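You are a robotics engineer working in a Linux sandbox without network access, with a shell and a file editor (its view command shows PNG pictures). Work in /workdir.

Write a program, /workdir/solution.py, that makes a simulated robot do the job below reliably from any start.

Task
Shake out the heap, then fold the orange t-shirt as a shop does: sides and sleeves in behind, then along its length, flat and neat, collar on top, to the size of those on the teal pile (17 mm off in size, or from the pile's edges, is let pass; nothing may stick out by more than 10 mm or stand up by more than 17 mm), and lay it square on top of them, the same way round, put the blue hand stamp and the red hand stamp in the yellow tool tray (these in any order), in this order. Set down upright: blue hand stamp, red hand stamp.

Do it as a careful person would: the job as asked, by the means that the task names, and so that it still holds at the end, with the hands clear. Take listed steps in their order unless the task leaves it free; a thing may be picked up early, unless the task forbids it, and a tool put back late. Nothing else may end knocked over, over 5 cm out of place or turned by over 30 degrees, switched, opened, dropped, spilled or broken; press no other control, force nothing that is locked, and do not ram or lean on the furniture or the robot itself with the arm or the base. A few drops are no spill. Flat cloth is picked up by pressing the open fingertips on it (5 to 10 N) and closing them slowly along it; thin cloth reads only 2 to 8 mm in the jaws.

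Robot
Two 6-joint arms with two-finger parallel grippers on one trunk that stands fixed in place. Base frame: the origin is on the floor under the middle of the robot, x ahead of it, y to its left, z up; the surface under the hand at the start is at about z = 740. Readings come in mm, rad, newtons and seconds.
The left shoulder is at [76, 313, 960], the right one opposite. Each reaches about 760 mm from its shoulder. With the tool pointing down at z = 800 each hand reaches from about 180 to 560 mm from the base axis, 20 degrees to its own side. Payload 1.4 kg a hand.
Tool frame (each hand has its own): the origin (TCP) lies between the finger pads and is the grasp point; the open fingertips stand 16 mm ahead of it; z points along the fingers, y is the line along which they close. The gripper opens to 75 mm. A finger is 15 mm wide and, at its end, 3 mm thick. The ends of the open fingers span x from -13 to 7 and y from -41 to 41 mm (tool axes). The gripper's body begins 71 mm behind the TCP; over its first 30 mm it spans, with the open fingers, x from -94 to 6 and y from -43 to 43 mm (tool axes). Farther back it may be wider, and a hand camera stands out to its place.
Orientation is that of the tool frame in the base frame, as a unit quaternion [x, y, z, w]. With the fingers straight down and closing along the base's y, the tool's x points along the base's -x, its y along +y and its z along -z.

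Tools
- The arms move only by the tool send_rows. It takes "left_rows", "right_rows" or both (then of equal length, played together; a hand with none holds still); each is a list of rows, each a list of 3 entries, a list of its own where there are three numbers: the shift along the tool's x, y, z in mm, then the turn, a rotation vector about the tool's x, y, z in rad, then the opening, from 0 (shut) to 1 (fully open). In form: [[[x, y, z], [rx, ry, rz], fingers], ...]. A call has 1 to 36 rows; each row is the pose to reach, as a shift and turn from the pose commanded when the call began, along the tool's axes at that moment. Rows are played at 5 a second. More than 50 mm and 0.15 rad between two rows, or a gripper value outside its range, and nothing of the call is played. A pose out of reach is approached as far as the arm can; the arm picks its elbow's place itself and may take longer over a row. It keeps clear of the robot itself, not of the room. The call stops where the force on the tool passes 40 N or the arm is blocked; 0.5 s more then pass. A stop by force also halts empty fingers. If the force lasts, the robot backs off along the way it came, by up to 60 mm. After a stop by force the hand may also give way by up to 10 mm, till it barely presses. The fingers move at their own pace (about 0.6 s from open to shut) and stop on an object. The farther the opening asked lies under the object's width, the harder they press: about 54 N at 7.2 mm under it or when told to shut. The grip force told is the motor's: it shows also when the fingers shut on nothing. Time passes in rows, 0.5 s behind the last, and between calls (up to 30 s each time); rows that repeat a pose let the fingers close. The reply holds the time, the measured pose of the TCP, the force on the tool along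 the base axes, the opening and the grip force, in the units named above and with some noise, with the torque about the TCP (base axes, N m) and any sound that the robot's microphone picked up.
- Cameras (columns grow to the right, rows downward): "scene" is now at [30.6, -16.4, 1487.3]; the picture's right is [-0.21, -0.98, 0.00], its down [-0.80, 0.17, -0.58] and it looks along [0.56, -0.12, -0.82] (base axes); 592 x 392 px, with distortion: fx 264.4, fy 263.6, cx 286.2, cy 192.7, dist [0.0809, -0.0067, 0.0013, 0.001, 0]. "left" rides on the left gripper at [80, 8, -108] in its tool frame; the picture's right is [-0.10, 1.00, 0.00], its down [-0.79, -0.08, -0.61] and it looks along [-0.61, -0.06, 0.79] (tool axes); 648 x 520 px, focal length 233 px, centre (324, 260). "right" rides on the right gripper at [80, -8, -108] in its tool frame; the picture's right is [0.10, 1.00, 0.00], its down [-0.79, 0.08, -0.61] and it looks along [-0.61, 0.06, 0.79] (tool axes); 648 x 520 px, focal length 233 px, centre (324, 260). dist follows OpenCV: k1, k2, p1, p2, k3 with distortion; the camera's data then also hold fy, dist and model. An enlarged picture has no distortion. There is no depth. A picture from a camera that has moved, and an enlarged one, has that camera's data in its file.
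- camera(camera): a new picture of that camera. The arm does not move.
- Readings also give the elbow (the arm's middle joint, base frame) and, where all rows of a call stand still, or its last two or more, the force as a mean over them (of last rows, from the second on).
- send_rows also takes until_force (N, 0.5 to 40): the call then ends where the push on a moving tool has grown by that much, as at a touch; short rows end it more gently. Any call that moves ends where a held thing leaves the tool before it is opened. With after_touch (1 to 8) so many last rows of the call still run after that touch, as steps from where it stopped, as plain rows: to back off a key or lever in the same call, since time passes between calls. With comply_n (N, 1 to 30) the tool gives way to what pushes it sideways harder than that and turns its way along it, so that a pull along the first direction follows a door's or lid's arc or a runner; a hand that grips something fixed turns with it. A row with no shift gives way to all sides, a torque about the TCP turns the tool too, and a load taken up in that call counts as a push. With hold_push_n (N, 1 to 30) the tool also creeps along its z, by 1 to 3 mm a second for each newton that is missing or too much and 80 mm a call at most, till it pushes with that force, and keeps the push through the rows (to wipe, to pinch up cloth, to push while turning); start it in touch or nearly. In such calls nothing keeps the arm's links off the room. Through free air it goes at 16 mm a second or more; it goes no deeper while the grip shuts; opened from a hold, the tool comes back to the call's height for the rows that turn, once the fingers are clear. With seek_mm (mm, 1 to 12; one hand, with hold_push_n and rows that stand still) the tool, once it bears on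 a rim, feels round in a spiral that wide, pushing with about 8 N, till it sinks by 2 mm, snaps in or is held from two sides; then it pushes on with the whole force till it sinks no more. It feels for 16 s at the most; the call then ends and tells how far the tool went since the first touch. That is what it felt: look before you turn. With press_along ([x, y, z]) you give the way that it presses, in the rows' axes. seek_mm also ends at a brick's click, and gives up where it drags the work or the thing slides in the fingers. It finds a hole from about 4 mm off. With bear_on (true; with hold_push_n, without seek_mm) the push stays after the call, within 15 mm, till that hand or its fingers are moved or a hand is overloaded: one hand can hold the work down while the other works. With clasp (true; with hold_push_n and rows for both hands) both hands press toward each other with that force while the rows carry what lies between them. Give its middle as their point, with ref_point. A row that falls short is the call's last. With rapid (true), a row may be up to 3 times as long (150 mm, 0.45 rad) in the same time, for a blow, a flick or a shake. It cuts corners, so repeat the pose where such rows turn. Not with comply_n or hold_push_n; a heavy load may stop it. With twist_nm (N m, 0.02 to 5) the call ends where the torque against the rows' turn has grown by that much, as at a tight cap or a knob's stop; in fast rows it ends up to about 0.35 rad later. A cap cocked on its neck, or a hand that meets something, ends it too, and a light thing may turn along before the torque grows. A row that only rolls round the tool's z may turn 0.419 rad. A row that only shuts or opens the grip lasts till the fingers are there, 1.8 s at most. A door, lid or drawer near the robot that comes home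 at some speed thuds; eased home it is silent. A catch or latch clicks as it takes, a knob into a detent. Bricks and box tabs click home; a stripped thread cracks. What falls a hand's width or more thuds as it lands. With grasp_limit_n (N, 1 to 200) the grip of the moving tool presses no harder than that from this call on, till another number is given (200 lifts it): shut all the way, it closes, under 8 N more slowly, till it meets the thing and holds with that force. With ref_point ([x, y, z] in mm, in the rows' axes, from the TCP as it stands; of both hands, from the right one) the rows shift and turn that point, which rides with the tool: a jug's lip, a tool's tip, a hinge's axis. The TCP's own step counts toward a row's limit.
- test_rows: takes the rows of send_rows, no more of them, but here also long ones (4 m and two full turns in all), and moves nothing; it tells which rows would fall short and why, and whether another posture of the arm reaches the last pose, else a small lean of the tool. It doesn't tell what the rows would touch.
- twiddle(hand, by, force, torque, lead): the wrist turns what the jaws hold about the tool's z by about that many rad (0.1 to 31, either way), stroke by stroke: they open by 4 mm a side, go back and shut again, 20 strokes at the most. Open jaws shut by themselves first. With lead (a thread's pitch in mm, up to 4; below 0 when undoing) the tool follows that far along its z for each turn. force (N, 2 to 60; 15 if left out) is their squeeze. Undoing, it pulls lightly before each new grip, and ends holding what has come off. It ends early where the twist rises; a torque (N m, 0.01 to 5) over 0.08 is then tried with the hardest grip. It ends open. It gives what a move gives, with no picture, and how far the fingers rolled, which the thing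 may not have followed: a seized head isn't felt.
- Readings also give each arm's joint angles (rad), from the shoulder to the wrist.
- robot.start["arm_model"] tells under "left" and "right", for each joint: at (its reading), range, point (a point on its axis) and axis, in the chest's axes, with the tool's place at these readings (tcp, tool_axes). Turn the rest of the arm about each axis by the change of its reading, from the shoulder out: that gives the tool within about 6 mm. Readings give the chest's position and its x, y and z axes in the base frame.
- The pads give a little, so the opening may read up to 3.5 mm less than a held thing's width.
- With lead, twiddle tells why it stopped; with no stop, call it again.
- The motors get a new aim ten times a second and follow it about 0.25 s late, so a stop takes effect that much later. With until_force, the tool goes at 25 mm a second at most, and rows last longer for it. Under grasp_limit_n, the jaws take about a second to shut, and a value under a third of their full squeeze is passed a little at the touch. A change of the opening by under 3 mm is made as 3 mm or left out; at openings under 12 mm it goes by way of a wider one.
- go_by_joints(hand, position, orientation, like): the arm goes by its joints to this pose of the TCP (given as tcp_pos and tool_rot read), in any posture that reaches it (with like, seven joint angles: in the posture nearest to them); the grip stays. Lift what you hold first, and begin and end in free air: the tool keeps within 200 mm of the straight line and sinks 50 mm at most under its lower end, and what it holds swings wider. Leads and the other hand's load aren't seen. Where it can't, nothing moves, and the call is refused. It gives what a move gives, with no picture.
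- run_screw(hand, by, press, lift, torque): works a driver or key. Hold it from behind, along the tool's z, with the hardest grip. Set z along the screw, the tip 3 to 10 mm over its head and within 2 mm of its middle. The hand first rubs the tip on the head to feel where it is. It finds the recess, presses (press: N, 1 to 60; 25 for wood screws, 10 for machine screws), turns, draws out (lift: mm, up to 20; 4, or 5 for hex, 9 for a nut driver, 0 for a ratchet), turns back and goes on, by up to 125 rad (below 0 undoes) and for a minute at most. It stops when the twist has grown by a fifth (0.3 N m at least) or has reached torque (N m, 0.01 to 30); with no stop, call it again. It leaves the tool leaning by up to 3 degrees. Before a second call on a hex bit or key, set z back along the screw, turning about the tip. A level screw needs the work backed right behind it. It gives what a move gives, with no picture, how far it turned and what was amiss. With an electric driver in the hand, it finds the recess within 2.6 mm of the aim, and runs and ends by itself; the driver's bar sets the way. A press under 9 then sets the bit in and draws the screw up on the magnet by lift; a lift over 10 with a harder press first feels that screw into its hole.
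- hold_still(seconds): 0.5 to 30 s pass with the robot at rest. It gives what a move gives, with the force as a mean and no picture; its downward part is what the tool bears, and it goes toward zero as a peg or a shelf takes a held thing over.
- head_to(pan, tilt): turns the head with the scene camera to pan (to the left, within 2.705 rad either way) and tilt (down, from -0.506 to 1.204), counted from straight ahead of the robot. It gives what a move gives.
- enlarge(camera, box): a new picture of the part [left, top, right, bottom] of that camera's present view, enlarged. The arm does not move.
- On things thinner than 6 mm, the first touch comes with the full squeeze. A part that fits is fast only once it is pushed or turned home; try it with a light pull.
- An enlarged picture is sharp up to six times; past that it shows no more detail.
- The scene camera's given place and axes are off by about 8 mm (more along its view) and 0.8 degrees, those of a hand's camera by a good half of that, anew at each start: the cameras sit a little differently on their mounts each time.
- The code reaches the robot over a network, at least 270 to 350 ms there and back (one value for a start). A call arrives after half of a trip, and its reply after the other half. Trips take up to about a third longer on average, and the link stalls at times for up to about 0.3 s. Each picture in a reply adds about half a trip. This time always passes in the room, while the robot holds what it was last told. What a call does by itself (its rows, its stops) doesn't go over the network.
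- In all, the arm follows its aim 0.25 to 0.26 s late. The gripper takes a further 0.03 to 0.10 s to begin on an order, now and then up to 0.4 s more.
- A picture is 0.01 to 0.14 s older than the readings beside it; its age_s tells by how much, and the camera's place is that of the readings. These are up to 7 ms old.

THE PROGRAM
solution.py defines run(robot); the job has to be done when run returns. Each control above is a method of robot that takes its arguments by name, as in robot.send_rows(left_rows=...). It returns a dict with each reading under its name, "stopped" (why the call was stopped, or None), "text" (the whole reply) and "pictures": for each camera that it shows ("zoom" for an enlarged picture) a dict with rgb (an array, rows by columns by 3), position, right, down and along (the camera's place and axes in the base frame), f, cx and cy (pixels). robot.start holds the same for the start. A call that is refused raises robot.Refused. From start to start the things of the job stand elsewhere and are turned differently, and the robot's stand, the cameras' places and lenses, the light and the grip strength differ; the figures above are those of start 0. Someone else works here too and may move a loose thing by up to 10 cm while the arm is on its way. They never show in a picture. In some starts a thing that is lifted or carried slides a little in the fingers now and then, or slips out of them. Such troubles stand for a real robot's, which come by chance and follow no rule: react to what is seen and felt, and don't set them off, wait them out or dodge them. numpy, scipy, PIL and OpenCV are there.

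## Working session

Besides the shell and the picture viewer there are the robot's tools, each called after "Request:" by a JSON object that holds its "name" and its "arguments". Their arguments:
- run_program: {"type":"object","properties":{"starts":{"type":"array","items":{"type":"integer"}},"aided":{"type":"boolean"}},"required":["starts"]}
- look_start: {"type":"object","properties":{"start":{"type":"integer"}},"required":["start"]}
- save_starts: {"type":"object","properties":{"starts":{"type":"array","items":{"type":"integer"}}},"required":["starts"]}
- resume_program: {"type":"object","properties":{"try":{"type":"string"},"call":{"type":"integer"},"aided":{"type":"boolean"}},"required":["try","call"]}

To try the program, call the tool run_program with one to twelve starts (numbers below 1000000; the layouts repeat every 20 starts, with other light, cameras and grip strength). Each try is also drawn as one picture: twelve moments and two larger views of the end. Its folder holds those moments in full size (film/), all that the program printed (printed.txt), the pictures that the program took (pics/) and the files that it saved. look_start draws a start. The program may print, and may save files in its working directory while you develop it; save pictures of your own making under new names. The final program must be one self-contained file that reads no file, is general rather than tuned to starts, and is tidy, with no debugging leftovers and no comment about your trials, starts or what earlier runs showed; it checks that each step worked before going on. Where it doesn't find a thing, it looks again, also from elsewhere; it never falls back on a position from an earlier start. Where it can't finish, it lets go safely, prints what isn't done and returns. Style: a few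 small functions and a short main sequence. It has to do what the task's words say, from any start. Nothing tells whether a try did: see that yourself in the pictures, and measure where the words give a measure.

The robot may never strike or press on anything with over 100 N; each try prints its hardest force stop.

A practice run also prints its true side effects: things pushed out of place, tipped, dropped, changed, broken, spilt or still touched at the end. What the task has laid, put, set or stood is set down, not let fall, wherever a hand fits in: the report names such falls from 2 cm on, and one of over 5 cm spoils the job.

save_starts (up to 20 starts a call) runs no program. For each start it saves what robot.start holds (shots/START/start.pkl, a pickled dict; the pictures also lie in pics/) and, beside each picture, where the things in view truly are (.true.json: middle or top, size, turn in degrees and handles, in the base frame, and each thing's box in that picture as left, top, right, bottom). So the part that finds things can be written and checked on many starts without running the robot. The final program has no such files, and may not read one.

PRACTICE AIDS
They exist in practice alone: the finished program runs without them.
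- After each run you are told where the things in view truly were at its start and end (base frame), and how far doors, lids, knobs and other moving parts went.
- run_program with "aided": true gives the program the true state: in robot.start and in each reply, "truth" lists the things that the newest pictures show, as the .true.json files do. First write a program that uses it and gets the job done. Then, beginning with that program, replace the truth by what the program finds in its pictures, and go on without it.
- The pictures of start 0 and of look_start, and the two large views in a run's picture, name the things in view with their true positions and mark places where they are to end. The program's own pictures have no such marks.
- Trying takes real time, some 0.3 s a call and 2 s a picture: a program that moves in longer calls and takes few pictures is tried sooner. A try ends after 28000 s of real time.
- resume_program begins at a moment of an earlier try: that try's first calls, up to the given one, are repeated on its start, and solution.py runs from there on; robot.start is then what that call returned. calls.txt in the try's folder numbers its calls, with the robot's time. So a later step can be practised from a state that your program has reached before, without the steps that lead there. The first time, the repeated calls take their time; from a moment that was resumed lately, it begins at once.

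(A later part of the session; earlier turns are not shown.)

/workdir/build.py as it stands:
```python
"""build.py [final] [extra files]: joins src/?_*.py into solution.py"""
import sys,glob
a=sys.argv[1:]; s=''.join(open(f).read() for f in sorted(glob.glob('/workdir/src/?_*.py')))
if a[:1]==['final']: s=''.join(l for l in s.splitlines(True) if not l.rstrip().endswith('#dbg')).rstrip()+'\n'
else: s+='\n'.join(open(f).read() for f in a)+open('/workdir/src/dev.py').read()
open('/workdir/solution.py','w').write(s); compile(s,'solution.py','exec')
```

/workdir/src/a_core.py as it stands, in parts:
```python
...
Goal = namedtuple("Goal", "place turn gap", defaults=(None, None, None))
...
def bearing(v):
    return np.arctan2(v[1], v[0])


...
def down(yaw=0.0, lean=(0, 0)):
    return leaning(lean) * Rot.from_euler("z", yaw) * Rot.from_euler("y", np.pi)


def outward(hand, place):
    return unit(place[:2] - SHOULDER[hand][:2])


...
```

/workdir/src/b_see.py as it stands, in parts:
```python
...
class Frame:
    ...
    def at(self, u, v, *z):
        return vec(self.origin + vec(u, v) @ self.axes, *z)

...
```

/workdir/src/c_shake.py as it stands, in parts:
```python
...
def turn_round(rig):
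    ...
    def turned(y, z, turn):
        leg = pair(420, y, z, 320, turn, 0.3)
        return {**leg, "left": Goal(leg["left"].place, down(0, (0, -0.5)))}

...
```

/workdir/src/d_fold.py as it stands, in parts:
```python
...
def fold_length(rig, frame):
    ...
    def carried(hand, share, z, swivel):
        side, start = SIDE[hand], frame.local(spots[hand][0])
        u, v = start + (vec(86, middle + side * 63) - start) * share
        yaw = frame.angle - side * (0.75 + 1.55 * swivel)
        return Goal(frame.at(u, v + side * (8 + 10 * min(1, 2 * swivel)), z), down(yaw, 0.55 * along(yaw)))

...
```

```bash
cd /workdir && grep -h -o "[^']*out of reach[^']*" runs/*/log.txt | cut -c1-260 | sed 's/[0-9]\+/N/g' | sort | uniq -c | sort -rn | head -5; grep -l "out of reach" runs/*/log.txt | head; f=$(grep -l "out of reach" runs/*/log.txt | tail -1); grep -A6 -B3 "out of reach" $f | cut -c1-220 | head -30
```

```text
     17 left hand out of reach, approached as far as the arm can: row N (row N: the arm would meet the other arm; short by N.N mm and N.N rad)
     14 right hand out of reach, approached as far as the arm can: row N (row N: the arm would meet the other arm; short by N.N mm and N.N rad)
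     14 out of reach
      6 [N] send_rows real N.Ns t=N.N stop=None ["left hand out of reach, approached as far as the arm can: row N (row N: the arm can
      4 [N] send_rows real N.Ns t=N.N stop=None ["left hand out of reach, approached as far as the arm can: row N (row N: the arm would meet the robot
runs/005_start1/log.txt
runs/005_start13/log.txt
runs/005_start3/log.txt
runs/005_start4/log.txt
runs/005_start5/log.txt
runs/005_start8/log.txt
runs/006_start10/log.txt
runs/009_start10/log.txt
runs/011_start0/log.txt
runs/011_start1/log.txt
    left cmd [ 404.   42. 1040.] z [ 0.  -0.4 -0.9] err [  4.4 -10.3  13.8] F [-4.1  0.5 -3.7] gap 4.2 16.6
    right cmd [ 412. -128. 1040.] z [ 0.   0.5 -0.9] err [-0.1 16.8 -4.6] F [ 1.2  2.9 -0.6] gap 6.4 15.2
   truth [[388, -13, 1054], [396, -82, 1038], [382, -49, 924], [420, -106, 947]] [368.0, -130.0, 971.0] 0.17 1090.0
[21] send_rows real 26.1s t=169.5 ['left hand out of reach, approached as far as the arm can: row 14 (row 14: joint 6 at its end (1 is at the shoulder); short by 5.0 mm and 0.14 rad)']
Traceback (most recent call last):
  File "solution.py", line 106, in run
    try: main(b)
         ~~~~^^^
  File "solution.py", line 386, in main
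    b.go(at(290,314,1040,.6,step=35),at(215,314,1020,.7,step=25),at(215,314,985,.7,step=25),{'n':1}); cam(b,'scene','left','right'); pr(b)
    ~~~~^^^^^^^^^^^^^^^^^^^^^^^^^^^^^^^^^^^^^^^^^^^^^^^^^^^^^^^^^^^^^^^^^^^^^^^^^^^^^^^^^^^^^^^^^^^^
  File "solution.py", line 93, in go
    if 'out of reach' in o['text']: raise RuntimeError('short')
                                    ^^^^^^^^^^^^^^^^^^^^^^^^^^^
RuntimeError: short
```

```bash
cd /workdir && python3 - <<'EOF'
s=open('src/c_shake.py').read()
s=s.replace('Goal(leg["left"].place, down(0, (0, -0.5)))','Goal(leg["left"].place, down(-0.5 * turn, (0, -0.5)))')
open('src/c_shake.py','w').write(s)
s=open('src/d_fold.py').read()
s=s.replace("""        yaw = frame.angle - side * (0.75 + 1.55 * swivel)
""","""        facing = bearing(outward(hand, frame.at(u, v)))
        yaw = np.clip(frame.angle - side * (0.75 + 1.55 * swivel), facing - 1.65, facing + 1.65)
""")
open('src/d_fold.py','w').write(s)
EOF
python3 build.py; python3 tmp/dry3.py 2>&1 | grep -v '\^' | cut -c1-160 | head -30
```

```text
=== start 0
=== start 4
=== start 5
call 79 2 rows; worst (np.float64(0.05), -7, 'right', 18, array([378., 330., 802.]))
call 80 5 rows; worst (np.float64(0.03), -25, 'right', 3, array([412., 330., 802.]))
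```

Request:
{"name": "run_program", "arguments": {"starts": [0,1,2,4,9,12,13,18], "aided": true}}

```text
start 0: the program ran to its end; ended at 12 s after 10 calls; force stops 0; side effects: none; picture: runs/039_start0/film.png
truly, at the start (base frame, mm): orange t-shirt middle [316.0, -252.0, 772.0], its own corners (two of the hem, then the upper outer ends) [[320.0, -331.0, 741.0], [311.0, -259.0, 741.0], [414.0, -203.0, 741.0], [239.0, -307.0, 741.0]], the middle of its top edge [338.0, -168.0, 745.0], 20% lying open; blue hand stamp middle [534.0, 236.0, 771.0], turned -99.0 degrees; tray top [601.0, 341.0, 753.0], turned -99.0 degrees; red hand stamp middle [623.0, 223.0, 771.0], turned -99.0 degrees; folded teal t-shirt middle [311.0, 330.0, 780.0], turned -91.0 degrees; folded teal t-shirt middle [305.0, 336.0, 759.0], turned -93.0 degrees; shirt pile ware board middle [308.0, 333.0, 744.0], turned -92.0 degrees
truly, at the end (base frame, mm): orange t-shirt middle [316.0, -252.0, 772.0], its own corners (two of the hem, then the upper outer ends) [[320.0, -331.0, 741.0], [311.0, -259.0, 741.0], [414.0, -203.0, 741.0], [239.0, -307.0, 741.0]], the middle of its top edge [338.0, -168.0, 745.0], 20% lying open; blue hand stamp middle [534.0, 236.0, 771.0], turned -99.0 degrees; tray top [601.0, 341.0, 753.0], turned -99.0 degrees; red hand stamp middle [623.0, 223.0, 771.0], turned -99.0 degrees; folded teal t-shirt middle [311.0, 330.0, 780.0], turned -91.0 degrees; folded teal t-shirt middle [305.0, 336.0, 759.0], turned -93.0 degrees; shirt pile ware board middle [308.0, 333.0, 744.0], turned -92.0 degrees

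start 1: the program ran to its end; ended at 12 s after 10 calls; force stops 0; side effects: none; picture: runs/039_start1/film.png
truly, at the start (base frame, mm): orange t-shirt middle [316.0, -252.0, 772.0], its own corners (two of the hem, then the upper outer ends) [[320.0, -331.0, 741.0], [311.0, -259.0, 741.0], [414.0, -203.0, 741.0], [239.0, -307.0, 741.0]], the middle of its top edge [338.0, -168.0, 745.0], 20% lying open; blue hand stamp middle [525.0, 250.0, 771.0], turned -90.0 degrees; tray top [575.0, 363.0, 753.0], turned -90.0 degrees; red hand stamp middle [615.0, 250.0, 771.0], turned -90.0 degrees; folded teal t-shirt middle [318.0, 314.0, 780.0], turned -88.0 degrees; folded teal t-shirt middle [311.0, 320.0, 759.0], turned -91.0 degrees; shirt pile ware board middle [315.0, 317.0, 744.0], turned -89.0 degrees; yellow tool tray middle [575.0, 363.0, 764.0], turned -90.0 degrees; class ware board middle [575.0, 330.0, 744.0], turned -90.0 degrees
truly, at the end (base frame, mm): orange t-shirt middle [316.0, -252.0, 772.0], its own corners (two of the hem, then the upper outer ends) [[320.0, -331.0, 741.0], [311.0, -259.0, 741.0], [414.0, -203.0, 741.0], [239.0, -307.0, 741.0]], the middle of its top edge [338.0, -168.0, 745.0], 20% lying open; blue hand stamp middle [525.0, 250.0, 771.0], turned -90.0 degrees; tray top [575.0, 363.0, 753.0], turned -90.0 degrees; red hand stamp middle [615.0, 250.0, 771.0], turned -90.0 degrees; folded teal t-shirt middle [318.0, 314.0, 780.0], turned -88.0 degrees; folded teal t-shirt middle [311.0, 320.0, 759.0], turned -91.0 degrees; shirt pile ware board middle [315.0, 317.0, 744.0], turned -89.0 degrees; yellow tool tray middle [575.0, 363.0, 764.0], turned -90.0 degrees; class ware board middle [575.0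, 330.0, 744.0], turned -90.0 degrees

start 2: the program ran to its end; ended at 12 s after 10 calls; force stops 0; side effects: none; picture: runs/039_start2/film.png
truly, at the start (base frame, mm): orange t-shirt middle [316.0, -252.0, 772.0], its own corners (two of the hem, then the upper outer ends) [[320.0, -331.0, 741.0], [311.0, -259.0, 741.0], [414.0, -203.0, 741.0], [239.0, -307.0, 741.0]], the middle of its top edge [338.0, -168.0, 745.0], 20% lying open; blue hand stamp middle [523.0, 226.0, 771.0], turned -94.0 degrees; tray top [580.0, 336.0, 753.0], turned -94.0 degrees; red hand stamp middle [613.0, 220.0, 771.0], turned -94.0 degrees; folded teal t-shirt middle [322.0, 345.0, 780.0], turned -95.0 degrees; folded teal t-shirt middle [317.0, 351.0, 759.0], turned -97.0 degrees; shirt pile ware board middle [320.0, 348.0, 744.0], turned -96.0 degrees; yellow tool tray middle [580.0, 336.0, 764.0], turned -94.0 degrees
truly, at the end (base frame, mm): orange t-shirt middle [316.0, -252.0, 772.0], its own corners (two of the hem, then the upper outer ends) [[320.0, -331.0, 741.0], [311.0, -259.0, 741.0], [414.0, -203.0, 741.0], [239.0, -307.0, 741.0]], the middle of its top edge [338.0, -168.0, 745.0], 20% lying open; blue hand stamp middle [523.0, 226.0, 771.0], turned -94.0 degrees; tray top [580.0, 336.0, 753.0], turned -94.0 degrees; red hand stamp middle [613.0, 220.0, 771.0], turned -94.0 degrees; folded teal t-shirt middle [322.0, 345.0, 780.0], turned -95.0 degrees; folded teal t-shirt middle [317.0, 351.0, 759.0], turned -97.0 degrees; shirt pile ware board middle [320.0, 348.0, 744.0], turned -96.0 degrees; yellow tool tray middle [580.0, 336.0, 764.0], turned -94.0 degrees

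start 4: the program ran to its end; ended at 11 s after 10 calls; force stops 0; side effects: none; picture: runs/039_start4/film.png
truly, at the start (base frame, mm): orange t-shirt middle [316.0, -252.0, 772.0], its own corners (two of the hem, then the upper outer ends) [[320.0, -331.0, 741.0], [311.0, -259.0, 741.0], [414.0, -203.0, 741.0], [239.0, -307.0, 741.0]], the middle of its top edge [338.0, -168.0, 745.0], 20% lying open; blue hand stamp middle [533.0, 258.0, 771.0], turned -105.0 degrees; tray top [610.0, 355.0, 753.0], turned -105.0 degrees; red hand stamp middle [620.0, 235.0, 771.0], turned -105.0 degrees; folded teal t-shirt middle [316.0, 239.0, 780.0], turned -86.0 degrees; folded teal t-shirt middle [310.0, 244.0, 759.0], turned -89.0 degrees; shirt pile ware board middle [313.0, 242.0, 744.0], turned -87.0 degrees
truly, at the end (base frame, mm): orange t-shirt middle [316.0, -252.0, 772.0], its own corners (two of the hem, then the upper outer ends) [[320.0, -331.0, 741.0], [311.0, -259.0, 741.0], [414.0, -203.0, 741.0], [239.0, -307.0, 741.0]], the middle of its top edge [338.0, -168.0, 745.0], 20% lying open; blue hand stamp middle [533.0, 258.0, 771.0], turned -105.0 degrees; tray top [610.0, 355.0, 753.0], turned -105.0 degrees; red hand stamp middle [620.0, 235.0, 771.0], turned -105.0 degrees; folded teal t-shirt middle [316.0, 239.0, 780.0], turned -86.0 degrees; folded teal t-shirt middle [310.0, 244.0, 759.0], turned -89.0 degrees; shirt pile ware board middle [313.0, 242.0, 744.0], turned -87.0 degrees

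start 9: the program ran to its end; ended at 90 s after 52 calls; force stops 0; side effects: te shirt is still touched; picture: runs/039_start9/film.png
truly, at the start (base frame, mm): orange t-shirt middle [334.0, -258.0, 772.0], its own corners (two of the hem, then the upper outer ends) [[330.0, -179.0, 741.0], [338.0, -251.0, 741.0], [236.0, -307.0, 741.0], [411.0, -203.0, 741.0]], the middle of its top edge [312.0, -342.0, 745.0], 21% lying open; blue hand stamp middle [523.0, 226.0, 771.0], turned -86.0 degrees; tray top [564.0, 343.0, 753.0], turned -86.0 degrees; red hand stamp middle [612.0, 233.0, 771.0], turned -86.0 degrees; folded teal t-shirt middle [313.0, 332.0, 780.0], turned -86.0 degrees; folded teal t-shirt middle [307.0, 337.0, 759.0], turned -89.0 degrees; shirt pile ware board middle [310.0, 335.0, 744.0], turned -87.0 degrees; class ware board middle [566.0, 310.0, 744.0], turned -86.0 degrees; yellow tool tray middle [564.0, 343.0, 764.0], turned -86.0 degrees
truly, at the end (base frame, mm): orange t-shirt middle [399.0, -80.0, 756.0], its own corners (two of the hem, then the upper outer ends) [[257.0, -75.0, 742.0], [490.0, -255.0, 742.0], [585.0, 27.0, 742.0], [239.0, 13.0, 746.0]], the middle of its top edge [408.0, -123.0, 750.0], 38% lying open; blue hand stamp middle [523.0, 226.0, 771.0], turned -86.0 degrees; tray top [564.0, 343.0, 753.0], turned -86.0 degrees; red hand stamp middle [612.0, 233.0, 771.0], turned -86.0 degrees; class ware board middle [566.0, 310.0, 744.0], turned -86.0 degrees; yellow tool tray middle [564.0, 343.0, 764.0], turned -86.0 degrees; folded teal t-shirt middle [313.0, 332.0, 780.0], turned -86.0 degrees; folded teal t-shirt middle [307.0, 337.0, 759.0], turned -89.0 degrees; shirt pile ware board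 middle [310.0, 335.0, 744.0], turned -87.0 degrees

start 12: the program ran to its end; ended at 225 s after 107 calls; force stops 0; side effects: te shirt is still touched; picture: runs/039_start12/film.png
truly, at the start (base frame, mm): orange t-shirt middle [334.0, -258.0, 772.0], its own corners (two of the hem, then the upper outer ends) [[330.0, -179.0, 741.0], [339.0, -251.0, 741.0], [236.0, -307.0, 741.0], [411.0, -203.0, 741.0]], the middle of its top edge [312.0, -342.0, 745.0], 21% lying open; blue hand stamp middle [522.0, 244.0, 771.0], turned -96.0 degrees; tray top [583.0, 351.0, 753.0], turned -96.0 degrees; red hand stamp middle [611.0, 234.0, 771.0], turned -96.0 degrees; folded teal t-shirt middle [323.0, 328.0, 780.0], turned -91.0 degrees; folded teal t-shirt middle [318.0, 334.0, 759.0], turned -94.0 degrees; shirt pile ware board middle [321.0, 331.0, 744.0], turned -93.0 degrees; yellow tool tray middle [583.0, 351.0, 764.0], turned -96.0 degrees; class ware board middle [580.0, 318.0, 744.0], turned -96.0 degrees
truly, at the end (base frame, mm): orange t-shirt middle [439.0, -36.0, 747.0], its own corners (two of the hem, then the upper outer ends) [[626.0, 99.0, 750.0], [643.0, -51.0, 763.0], [355.0, -47.0, 763.0], [360.0, -66.0, 751.0]], the middle of its top edge [237.0, -53.0, 742.0], 61% lying open; blue hand stamp middle [522.0, 244.0, 771.0], turned -96.0 degrees; red hand stamp middle [611.0, 234.0, 771.0], turned -96.0 degrees; class ware board middle [580.0, 318.0, 744.0], turned -96.0 degrees; yellow tool tray middle [583.0, 351.0, 764.0], turned -96.0 degrees; folded teal t-shirt middle [323.0, 328.0, 780.0], turned -91.0 degrees; shirt pile ware board middle [321.0, 331.0, 744.0], turned -93.0 degrees; folded teal t-shirt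 middle [318.0, 334.0, 759.0], turned -94.0 degrees

start 13: the program ran to its end; ended at 12 s after 10 calls; force stops 0; side effects: none; picture: runs/039_start13/film.png
truly, at the start (base frame, mm): orange t-shirt middle [316.0, -252.0, 772.0], its own corners (two of the hem, then the upper outer ends) [[320.0, -331.0, 741.0], [311.0, -259.0, 741.0], [414.0, -203.0, 741.0], [239.0, -307.0, 741.0]], the middle of its top edge [338.0, -168.0, 745.0], 20% lying open; blue hand stamp middle [525.0, 250.0, 771.0], turned -90.0 degrees; tray top [575.0, 363.0, 753.0], turned -90.0 degrees; red hand stamp middle [615.0, 250.0, 771.0], turned -90.0 degrees; folded teal t-shirt middle [322.0, 321.0, 780.0], turned -80.0 degrees; folded teal t-shirt middle [315.0, 325.0, 759.0], turned -83.0 degrees; shirt pile ware board middle [319.0, 323.0, 744.0], turned -82.0 degrees; yellow tool tray middle [575.0, 363.0, 764.0], turned -90.0 degrees
truly, at the end (base frame, mm): orange t-shirt middle [316.0, -252.0, 772.0], its own corners (two of the hem, then the upper outer ends) [[320.0, -331.0, 741.0], [311.0, -259.0, 741.0], [414.0, -203.0, 741.0], [239.0, -307.0, 741.0]], the middle of its top edge [338.0, -168.0, 745.0], 20% lying open; blue hand stamp middle [525.0, 250.0, 771.0], turned -90.0 degrees; tray top [575.0, 363.0, 753.0], turned -90.0 degrees; red hand stamp middle [615.0, 250.0, 771.0], turned -90.0 degrees; folded teal t-shirt middle [322.0, 321.0, 780.0], turned -80.0 degrees; folded teal t-shirt middle [315.0, 325.0, 759.0], turned -83.0 degrees; shirt pile ware board middle [319.0, 323.0, 744.0], turned -82.0 degrees; yellow tool tray middle [575.0, 363.0, 764.0], turned -90.0 degrees; class ware board middle [575.0, 330.0, 744.0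], turned -90.0 degrees

start 18: the program ran to its end; ended at 12 s after 10 calls; force stops 0; side effects: none; picture: runs/039_start18/film.png
truly, at the start (base frame, mm): orange t-shirt middle [334.0, -258.0, 772.0], its own corners (two of the hem, then the upper outer ends) [[330.0, -179.0, 741.0], [338.0, -251.0, 741.0], [236.0, -307.0, 741.0], [411.0, -203.0, 741.0]], the middle of its top edge [312.0, -342.0, 745.0], 21% lying open; blue hand stamp middle [531.0, 231.0, 771.0], turned -87.0 degrees; tray top [576.0, 347.0, 753.0], turned -87.0 degrees; red hand stamp middle [621.0, 235.0, 771.0], turned -87.0 degrees; folded teal t-shirt middle [324.0, 314.0, 780.0], turned -87.0 degrees; folded teal t-shirt middle [318.0, 319.0, 759.0], turned -89.0 degrees; shirt pile ware board middle [321.0, 317.0, 744.0], turned -88.0 degrees; yellow tool tray middle [576.0, 347.0, 764.0], turned -87.0 degrees; class ware board middle [577.0, 314.0, 744.0], turned -87.0 degrees
truly, at the end (base frame, mm): orange t-shirt middle [334.0, -258.0, 772.0], its own corners (two of the hem, then the upper outer ends) [[330.0, -179.0, 741.0], [338.0, -251.0, 741.0], [236.0, -307.0, 741.0], [411.0, -203.0, 741.0]], the middle of its top edge [312.0, -342.0, 745.0], 21% lying open; blue hand stamp middle [531.0, 231.0, 771.0], turned -87.0 degrees; tray top [576.0, 347.0, 753.0], turned -87.0 degrees; red hand stamp middle [621.0, 235.0, 771.0], turned -87.0 degrees; folded teal t-shirt middle [324.0, 314.0, 780.0], turned -87.0 degrees; folded teal t-shirt middle [318.0, 319.0, 759.0], turned -89.0 degrees; shirt pile ware board middle [321.0, 317.0, 744.0], turned -88.0 degrees; yellow tool tray middle [576.0, 347.0, 764.0], turned -87.0 degrees
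```

```bash
cd /workdir; for s in 0 1 2 4 13 18 9 12; do echo "== $s"; tail -n 4 runs/039_start$s/log.txt | cut -c1-200; done; grep -v "^        [lr] goal" runs/039_start0/log.txt | head -20 | cut -c1-200
```

```text
== 0
  File "solution.py", line 135, in pinch_options
    raise Mishap("the cloth lies out of reach")
<run_path>.Mishap: the cloth lies out of reach

== 1
  File "solution.py", line 135, in pinch_options
    raise Mishap("the cloth lies out of reach")
<run_path>.Mishap: the cloth lies out of reach

== 2
  File "solution.py", line 135, in pinch_options
    raise Mishap("the cloth lies out of reach")
<run_path>.Mishap: the cloth lies out of reach

== 4
  File "solution.py", line 135, in pinch_options
    raise Mishap("the cloth lies out of reach")
<run_path>.Mishap: the cloth lies out of reach

== 13
  File "solution.py", line 135, in pinch_options
    raise Mishap("the cloth lies out of reach")
<run_path>.Mishap: the cloth lies out of reach

== 18
  File "solution.py", line 135, in pinch_options
    raise Mishap("the cloth lies out of reach")
<run_path>.Mishap: the cloth lies out of reach

== 9
  File "solution.py", line 552, in pinch
    raise Mishap(f"the {hand} hand did not get hold of the cloth")
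<run_path>.Mishap: the left hand did not get hold of the cloth

== 12
  File "solution.py", line 552, in pinch
    raise Mishap(f"the {hand} hand did not get hold of the cloth")
<run_path>.Mishap: the right hand did not get hold of the cloth

[1|1] send_rows real 2s t=3.1 
      tips left [0.4 3.5 0.5] [ 0.   0.2 -0.  -0.2]
      tips right [ 5.5 -1.7  0.2] [-0.   0.2  0.  -0.2]
[4|2] send_rows real 2s t=7.4 
[5|3] head_to real 1s t=8.9 
      scale 1.001 1.05
      pile [310.7 340.4] -0.00 [[  6.4  19.7   7.6]
 [226.9 229.7 229.6]] [[-93.3 -91.6 -85.4]
 [ 88.2  82.4  76.6]] {'name': 'folded teal t-shirt', 'centre': [311.0, 330.0, 780.0], 'size': [189.0, 229.0, 21.0], 'yaw': -91.0, 'tilt': 0, 'foot_top_z': [770.0, 790.0]}
      hem score 0.000 None None
      truth [[320, -331, 741], [311, -259, 741], [414, -203, 741], [239, -307, 741]] neck [338.0, -168.0, 745.0] open 0.20 top 851.00 rect [[265, -353, 744], [433, -204, 748], [360, -154, 742], [216, 
Traceback (most recent call last):
  File "solution.py", line 948, in run
    try: _run(_Logged(robot))
         ~~~~^^^^^^^^^^^^^^^^
  File "solution.py", line 897, in run
    frame = shake_out(rig, lane)
  File "solution.py", line 679, in shake_out
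    open_up(rig, view, max(y - 25, -110))
    ~~~~~~~^^^^^^^^^^^^^^^^^^^^^^^^^^^^^^
```

```bash
cd /workdir && ls runs/039_start12 runs/039_start9 | tr '\n' ' '; python3 - <<'EOF'
import cv2,glob,numpy as np
ims=[]
for s in (0,1,2,18,9,12):
    im=cv2.imread(glob.glob(f'runs/039_start{s}/*_heap.png')[0]); H,W=im.shape[:2]
    ims.append(cv2.resize(im[H-200:H,W-200:W],None,fx=2,fy=2,interpolation=cv2.INTER_CUBIC))
cv2.imwrite('tmp/o.png',np.vstack([np.hstack(ims[:3]),np.hstack(ims[3:])]))
EOF
```

```text
runs/039_start12: 009_pile.png 010_heap.png 012_regl.png 015_regl.png 018_regl.png 020_regr.png 023_regr.png 026_regr.png 037_hem.png 039_regl.png 042_regl.png 045_regl.png 048_regl.png 050_regr.png 053_regr.png 061_flat.png 066_sleeve.png 068_regl.png 071_regl.png 075_sleeve.png 077_regr.png 080_regr.png 084_strip.png 086_regl.png 089_regl.png 092_regl.png 095_regl.png 097_regr.png 100_regr.png 103_regr.png 106_regr.png calls.txt film film.png log.pkl log.txt pics printed.txt solution.py  runs/039_start9: 009_pile.png 010_heap.png 012_regl.png 015_regl.png 018_regl.png 021_regl.png 023_regr.png 026_regr.png 029_regr.png 040_turn.png 042_regl.png 045_regl.png 048_regl.png 051_regl.png calls.txt film film.png log.pkl log.txt pics printed.txt solution.py 
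```

View /workdir/tmp/o.png

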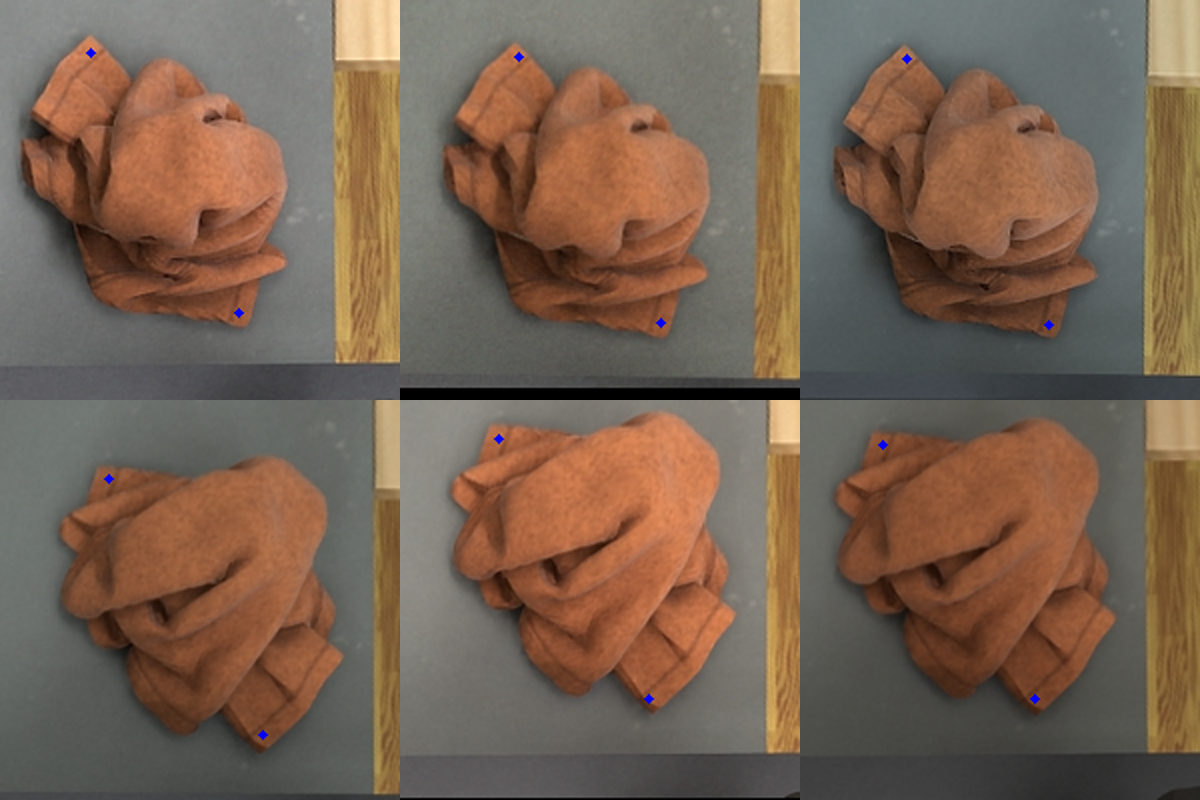

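```bash
cd /workdir && cat > tmp/lg.sh <<'EOF'
#!/bin/bash
# compact log: lg.sh RUN [from call] [to call]
awk -v a=${2:-0} -v b=${3:-999} '/^\[[0-9]+\|/{n=substr($1,2)+0} n>=a && n<=b' /workdir/runs/$1/log.txt | sed -e 's/ send_rows//; s/real [0-9]*s //; s/  */ /g; s/\[ /[/g; s/\. / /g; s/\.\]/]/g; s/ rect .*//; s/ z \[[^]]*\]//; s/, /,/g' | awk '{ if ($0 ~ /^\[/) printf "\n%s", $0; else printf " |%s", $0 }' | cut -c1-${4:-420}
EOF
chmod +x tmp/lg.sh; tmp/lg.sh 039_start12 9 200
```

```text
[11|4] t=17.1  | l goal [435 -183 771] err [1.1 -0.3 11.2] F [0.9 -0.2 -0.7] gap 36.1 | r goal [245 -297 767] err [3.3 -2.4 1.4] F [0.4 -1 1.6] gap 36.1 | register left [-9 -6] differ 0.023 offset [0 0 0] hand off spot [10.1 5.7]
[13|5] t=19.1  | l goal [434 -182 753] err [1.6 1.1 9.5] F [-1.3 3.2 1.2] gap 36.1
[14|6] push t=21.7  | l goal [434 -182 753] err [3.9 -3.4 -4.1] F [-0.7 1.4 2.1] gap 36.1 | register left [-1.5 0 ] differ 0.046 offset [-9 -6 3.9] hand off spot [4.4 -3.2]
[16|7] t=23.9  | l goal [432 -180 753] err [-1.2 5.8 -6.5] F [1.7 -1.8 -0.3] gap 36.1
[17|8] push t=26.5  | l goal [432 -180 753] err [3.6 -2.1 -8.8] F [0.5 -0.2 0.9] gap 36.1 | register left [-3 -1.5] differ 0.034 offset [-10.5 -6 3.1] hand off spot [3.1 2.5]
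[19|9] push t=33.9  | l goal [435 -178 722] err [7.7 -8.7 20 ] F [-1.3 1.9 3.9] gap 1.5 | register right [-16.5 -10.5] differ 0.031 offset [0 0 0] hand off spot [18.2 8.9]
[21|10] t=35.8  | r goal [244 -296 749] err [4.3 -1.5 1.7] F [-0.6 -0.3 1.9] gap 36.1
[22|11] push t=38.6  | r goal [244 -296 749] err [2.8 -1 -6.9] F [-0.1 0.1 3.3] gap 35.9 | register right [1.5 6 ] differ 0.060 offset [-16.5 -10.5 1.1] hand off spot [-0.2 -5.5]
[24|12] t=40.6  | r goal [243 -296 749] err [3.3 -1.2 0.6] F [0.2 -0.3 2.3] gap 36.1
[25|13] push t=43.2  | r goal [243 -296 749] err [3.3 -1.2 -7.9] F [0.1 -0.5 3 ] gap 35.9 | register right [-1.5 1.5] differ 0.078 offset [-15 -4.5 1.2] hand off spot [2.3 -1.8]
[27|14] push t=46.8  | r goal [244 -298 739] err [6 1 1.5] F [-0 -0.4 5.3] gap 2.2
[28|15] t=51.2  | l goal [400 90 1170] err [4.3 2.2 -10.8] F [0.4 -1.2 -0.5] gap 1.5 | r goal [400 -250 1170] err [1.2 0.7 -11 ] F [-1.2 0.4 -3.6] gap 2.2
[29|16] t=52.5  | l goal [400 105 1170] err [4.2 0.5 -13.9] F [0.2 -0.6 -1.2] gap 1.5 | r goal [400 -265 1170] err [1.5 1.7 -8.5] F [0.9 1.4 -0.1] gap 2.2
[30|17] t=53.8  | l goal [400 120 1170] err [3.8 -0.3 -8.2] F [2.5 -1 1 ] gap 1.5 | r goal [400 -280 1170] err [1.6 3.5 -6.2] F [0.7 1 1.8] gap 2.2
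[31|18] t=55.1  | l goal [400 135 1170] err [1.5 -2.6 -9.2] F [2.5 -1.3 2 ] gap 1.5 | r goal [400 -295 1170] err [2.3 3 -5.9] F [0.1 1.8 -0.7] gap 2.2
[32|19] t=56.4  | l goal [400 150 1170] err [2.6 -2.8 -7.8] F [0.5 -1.4 1.1] gap 1.5 | r goal [400 -310 1170] err [2.4 3.5 -5.3] F [1.4 0.6 1.6] gap 2.2
[33|20] t=59.4  | l goal [400 150 1170] err [-4.5 -1 -3.4] F [-2 0.5 -2.6] gap 1.5 | r goal [400 -310 1170] err [0.1 4.9 -1.3] F [-1.1 0.4 -1.8] gap 2.2 | print share 0.0045 0.0135
[35|21] t=65.1  | l goal [270 150 770] err [-0.7 -1.2 -6.1] F [-0.2 -0.5 0.8] gap 1.5 | r goal [270 -310 770] err [0.5 1.1 -1.6] F [3 -0.1 -1.1] gap 2.2
[36|22] t=69.7  | l goal [250 520 965] err [-5.4 -2.6 -6.8] F [-0.2 0.1 0.4] gap 74.6 | r goal [305 -400 965] err [-2.6 2 -6.5] F [-0.4 0.6 -0.9] gap 75.0 | hem score 1.010 [548 73.5] [548 -240] | truth [[534,64,750],[534,-252,746],[271,-317,760],[279,128,749]] neck [373.0,-103.0,749.0] open 0.69 top 775.00
[38|23] t=75.1  | l goal [540 63 769] err [2.2 2.4 4.5] F [-0.1 0.2 1.3] gap 35.6 | r goal [540 -229 767] err [5.9 -1.6 7.5] F [-1.4 -0.4 -0.1] gap 36.1 | register left [1.5 0 ] differ 0.029 offset [-13.5 -7.5 3.1] hand off spot [0.7 2.4]
[40|24] t=77.0  | l goal [538 61 751] err [2.4 3.5 5.5] F [0.9 0.7 1.3] gap 35.6
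[41|25] push t=79.8  | l goal [538 61 751] err [3.7 3 -12.3] F [-0.9 0.5 2.2] gap 35.4 | register left [-3 3] differ 0.041 offset [-12 -7.5 -1.2] hand off spot [4.7 -2.1]
[43|26] t=81.8  | l goal [536 61 751] err [-3.4 5.9 -5.1] F [4.6 -2.8 -0.2] gap 35.6
[44|27] push t=84.5  | l goal [536 61 751] err [0.1 4.6 -7.9] F [0.8 -0.2 2.6] gap 35.4 | register left [4.5 -1.5] differ 0.043 offset [-15 -4.5 -1.1] hand off spot [-7.7 3.4]
[46|28] t=86.5  | l goal [539 59 751] err [1 2.9 16.1] F [-4.6 2.4 1.1] gap 35.6
[47|29] push t=89.2  | l goal [539 59 751] err [2.3 2.7 -8 ] F [-0.8 0.2 1.6] gap 35.4 | register left [0 4.5] differ 0.037 offset [-10.5 -6 -1.1] hand off spot [2.2 -5.9]
[49|30] push t=92.4  | l goal [539 55 726] err [3.6 -2 17.7] F [-0.1 -0.3 4.4] gap 2.2 | register right [9 -1.5] differ 0.014 offset [-16.5 -3 1.2] hand off spot [-4.5 0.4]
[51|31] t=94.4  | r goal [536 -228 749] err [3.4 -0.4 6.4] F [-2.1 -0.6 1.4] gap 36.1
[52|32] push t=97.1  | r goal [536 -228 749] err [6.2 -0.2 -8.4] F [-0.2 0.2 2.3] gap 36.1 | register right [-1.5 -1.5] differ 0.011 offset [-7.5 -4.5 0.8] hand off spot [3.7 2.3]
[54|33] push t=100.0  | r goal [537 -227 727] err [5.4 2.5 14.1] F [-4.1 -0.3 3.9] gap 2.2
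[55|34] t=103.9  | l goal [330 75 1250] err [-0.2 4.5 -4.1] F [-1.2 1.2 -4 ] gap 2.2 | r goal [330 -165 1250] err [3.8 -1.4 -9.4] F [1.5 0.3 2.1] gap 2.2
[56|35] t=105.2  | l goal [330 90 1250] err [-0.4 -0.2 -1.2] F [0.8 -1.6 3.6] gap 2.2 | r goal [330 -180 1250] err [4.6 3.2 -6.5] F [1.5 0.9 0.8] gap 2.2
[57|36] t=106.5  | l goal [330 105 1250] err [-2 -2.5 -1 ] F [0.4 -1.6 0.6] gap 2.2 | r goal [330 -195 1250] err [1.6 3.3 -5.5] F [-0.2 2.6 1.3] gap 2.2
[58|37] t=109.4  | l goal [330 105 1250] err [-9 0.4 1.2] F [-0.4 -0.8 -1.1] gap 2.2 | r goal [330 -195 1250] err [8.2 7.5 -6.6] F [-0.8 0.6 -3.1] gap 2.2 | print share 0.0000 0.0000
[60|38] t=114.0  | l goal [632 134 758] err [-2.7 -5.1 14.6] F [-3.5 0.4 0.5] gap 2.2 | r goal [660 -165 758] err [-1.1 8.5 4.1] F [-4.4 -0.8 0.7] gap 2.4 | truth [[618,123,774],[643,-165,767],[324,-288,746],[289,168,748]] neck [222.0,-62.0,742.0] open 0.96 top 783.00 | flat [221.7 -54.5] 0.11 width 320.63 length 424.37 sleeves 232.64 -242.25 area 150777.00
[62|39] t=117.0  | l goal [643 16 752] err [-3.1 3.8 7.5] F [-2.9 1.2 0.3] gap 2.2 | flap left [424.2 26.1] 759.53
[63|40] t=123.0  | l goal [250 520 965] err [-3.4 1.3 0.2] F [0 -0.8 -0.8] gap 74.6
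[64|41] t=125.5  | r goal [643 -28 752] err [3.5 -2.2 6.6] F [1.3 0.2 0.4] gap 2.4 | flap right [424.4 -24.6] 758.64
[65|42] t=130.4  | r goal [305 -400 965] err [4.6 0.8 -3.1] F [1.7 -0.4 1.5] gap 75.0 | truth [[636,29,762],[643,-60,764],[366,-266,747],[317,165,748]] neck [227.0,-59.0,742.0] open 0.77 top 773.00
[67|43] t=134.3  | l goal [334 177 767] err [1.9 5.2 6.7] F [-0.6 0.3 0.9] gap 30.4 | register left [-3 -7.5] differ 0.036 offset [-10.5 -1.5 -1.1] hand off spot [4.9 12.7]
[69|44] t=136.2  | l goal [332 172 749] err [2.3 4.8 6.4] F [0.2 0.2 1.6] gap 30.4
[70|45] push t=138.9  | l goal [332 172 749] err [2.2 4.2 -5.5] F [-0.2 0.6 3 ] gap 30.1 | register left [0 1.5] differ 0.046 offset [-13.5 -9 1.4] hand off spot [0.5 -2 ]
[72|46] push t=146.6  | l goal [332 170 736] err [4 -0.4 5 ] F [-0.3 0 5 ] gap 3.3
[73|47] t=150.2  | l goal [356 -49 755] err [0.7 1.8 5.8] F [0 -0.6 1.6] gap 3.3 | sleeve left 137.60 216.96 end [134.5 -8.2] 760.83
[74|48] t=155.7  | l goal [250 520 965] err [-3.6 -0.9 -4.1] F [-1.2 -1 -2.5] gap 75.0 | truth [[627,116,750],[643,-60,764],[366,-266,747],[346,-73,758]] neck [227.0,-59.0,742.0] open 0.69 top 773.00
[76|49] t=158.8  | r goal [386 -250 767] err [6.1 -0.2 2.8] F [-0.5 -0.6 0.7] gap 30.6 | register right [-3 -1.5] differ 0.014 offset [-9 -6 0.8] hand off spot [9.1 1.3]
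[78|50] t=160.7  | r goal [381 -250 749] err [6.2 -0.3 2.7] F [0.9 0.3 1 ] gap 30.6
[79|51] push t=163.3  | r goal [381 -250 749] err [5.9 -0.6 -8.7] F [0.4 -0.1 2.8] gap 30.6 | register right [-1.5 -3 ] differ 0.021 offset [-12 -7.5 0.1] hand off spot [1.9 2.6]
[81|52] push t=170.5  | r goal [382 -247 735] err [5.5 1.5 6 ] F [0.2 0.1 5 ] gap 3.3
[82|53] t=174.0  | r goal [358 -33 755] err [2.6 1.5 1.2] F [-2.7 -2.9 0.2] gap 3.1 | sleeve right 141.43 213.29 end [140.2 7.4] 756.21
[83|54] t=178.6  | r goal [305 -400 965] err [3 0.3 -4.6] F [-0.1 0.5 -0.9] gap 74.8 | truth [[627,116,749],[635,-52,768],[345,-51,763],[350,-72,751]] neck [228.0,-60.0,742.0] open 0.61 top 774.00 | strip [227.9 -66.6] 0.19  | [[-98 -101 -102 -103 -103 -105 -106 -105 -106 -111 -115 -112 -108 -105 -105 -106 -107 -106 -105 -105] | [104 105 105 104 103 104 103 103 103 103 105 105 105 103 105 108 109 108 107 115]]
[85|55] t=183.6  | l goal [639 108 771] err [0.4 4.9 8.8] F [-1.4 0.6 0.2] gap 53.9 | r goal [655 -78 771] err [7.7 -1 10.3] F [0.5 0.4 0.2] gap 53.9 | register left [1.5 -3 ] differ 0.089 offset [-13.5 -7.5 1.4] hand off spot [-1.1 7.9]
[87|56] t=185.5  | l goal [638 103 753] err [-1.2 6.4 6.3] F [-1.6 0.9 0.3] gap 53.9
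[88|57] push t=188.2  | l goal [638 103 753] err [2 4.8 -11.1] F [-1.9 0.7 1.9] gap 53.9 | register left [12 -4.5] differ 0.189 offset [-12 -10.5 -1.7] hand off spot [-10.4 4.9]
[90|58] t=190.2  | l goal [637 104 753] err [3.3 5 18.3] F [-2.6 1 1.3] gap 53.9
[91|59] push t=193.0  | l goal [637 104 753] err [3.3 4.7 -8.1] F [-1.9 0.7 1.4] gap 53.9 | register left [-3 6] differ 0.137 offset [0 -15 -1.8] hand off spot [4.5 -5.6]
[93|60] t=195.3  | l goal [636 104 753] err [-3.6 4.7 1.9] F [3.9 -1.6 0.7] gap 53.9
[94|61] push t=197.9  | l goal [636 104 753] err [1 2.2 -7.6] F [0.3 -0 0.9] gap 53.9 | register left [1.5 3 ] differ 0.150 offset [-3 -9 -1.4] hand off spot [-3.4 -5 ]
[96|62] push t=206.5  | l goal [634 101 723] err [8.6 -2.9 21.2] F [-2.9 0.8 4 ] gap 4.2 | register right [21 9] differ 0.062 offset [-13.5 -10.5 0.1] hand off spot [-15.1 -8.9]
[98|63] t=208.3  | r goal [650 -78 753] err [6.1 -3.1 5 ] F [-8 -1.3 1.5] gap 53.9
[99|64] push t=211.1  | r goal [650 -78 753] err [9.5 -1 1.8] F [-3.3 -0.8 2.1] gap 53.9 | register right [-24 -34.5] differ 0.059 offset [7.5 -1.5 9.9] hand off spot [28.1 33.4]
[101|65] t=213.3  | r goal [647 -77 753] err [0.2 0.7 -2.7] F [2.6 0.3 -0.8] gap 53.9
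[102|66] push t=216.1  | r goal [647 -77 753] err [5.5 1.2 -10.3] F [-0.2 0.1 0.9] gap 53.9 | register right [9 6] differ 0.173 offset [-16.5 -36 7.6] hand off spot [-12 -4]
[104|67] t=218.2  | r goal [650 -79 753] err [5.5 -0.2 20.7] F [0 0.8 0.8] gap 53.9
[105|68] push t=220.9  | r goal [650 -79 753] err [5.6 0.9 -6.3] F [-1.3 -0.2 1 ] gap 53.9 | register right [-9 -13.5] differ 0.155 offset [-7.5 -30 9.3] hand off spot [9.6 13.4]
[107|69] push t=224.7  | r goal [659 -66 722] err [10 1.1 20.4] F [-1 -0.5 2.2] gap 0.0 |Traceback (most recent call last): | File "solution.py",line 948,in run | try: _run(_Logged(robot)) | ~~~~^^^^^^^^^^^^^^^^ | File "solution.py",line 901,in run | frame = fold_length(rig,frame) | File "solution.py",line 730,in fold_length | pinch(rig,view,pinch_poses(spots,dip=0.08),54) | ~~~~~^^^^^^^^^^^^^^^^^^^^^^^^^^^^^^^^^^^^^
```

```bash
cd /workdir && cat tmp/sheet.py; r=runs/039_start12; python3 tmp/sheet.py 3 450 $r/037_hem.png $r/061_flat.png $r/066_sleeve.png $r/075_sleeve.png $r/084_strip.png runs/039_start9/040_turn.png; cp tmp/s.png tmp/s1.png; python3 tmp/sheet.py 6 220 $r/0{12,15,18,20,23,26,39,42,45,48,50,53,68,71,77,80,86,89,92,95,97}_reg?.png $r/10{0,3,6}_reg?.png
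```

```text
import sys, cv2, numpy as np, glob
def sheet(files,out,cols=3,w=592,labels=None):
    ims=[]
    for i,f in enumerate(files):
        im=cv2.imread(f) if isinstance(f,str) else f
        im=cv2.resize(im,(w,int(im.shape[0]*w/im.shape[1])),interpolation=cv2.INTER_AREA if im.shape[1]>w else cv2.INTER_CUBIC)
        lab=labels[i] if labels else (f.replace('runs/','').replace('/pics','').replace('.png','') if isinstance(f,str) else str(i))
        cv2.putText(im,lab,(4,14),0,0.45,(0,0,0),3); cv2.putText(im,lab,(4,14),0,0.45,(0,255,255),1)
        ims.append(im)
    rows=[]
    for r in range(0,len(ims),cols):
        row=ims[r:r+cols]; H=max(i.shape[0] for i in row)
        row=[np.vstack([i,np.zeros((H-i.shape[0],w,3),np.uint8)]) for i in row]
        row+=[np.zeros((H,w,3),np.uint8)]*(cols-len(row))
        rows.append(np.hstack(row))
    cv2.imwrite(out,np.vstack(rows))
if __name__=='__main__':
    sheet(sys.argv[3:],'tmp/s.png',int(sys.argv[1]),int(sys.argv[2]))
```

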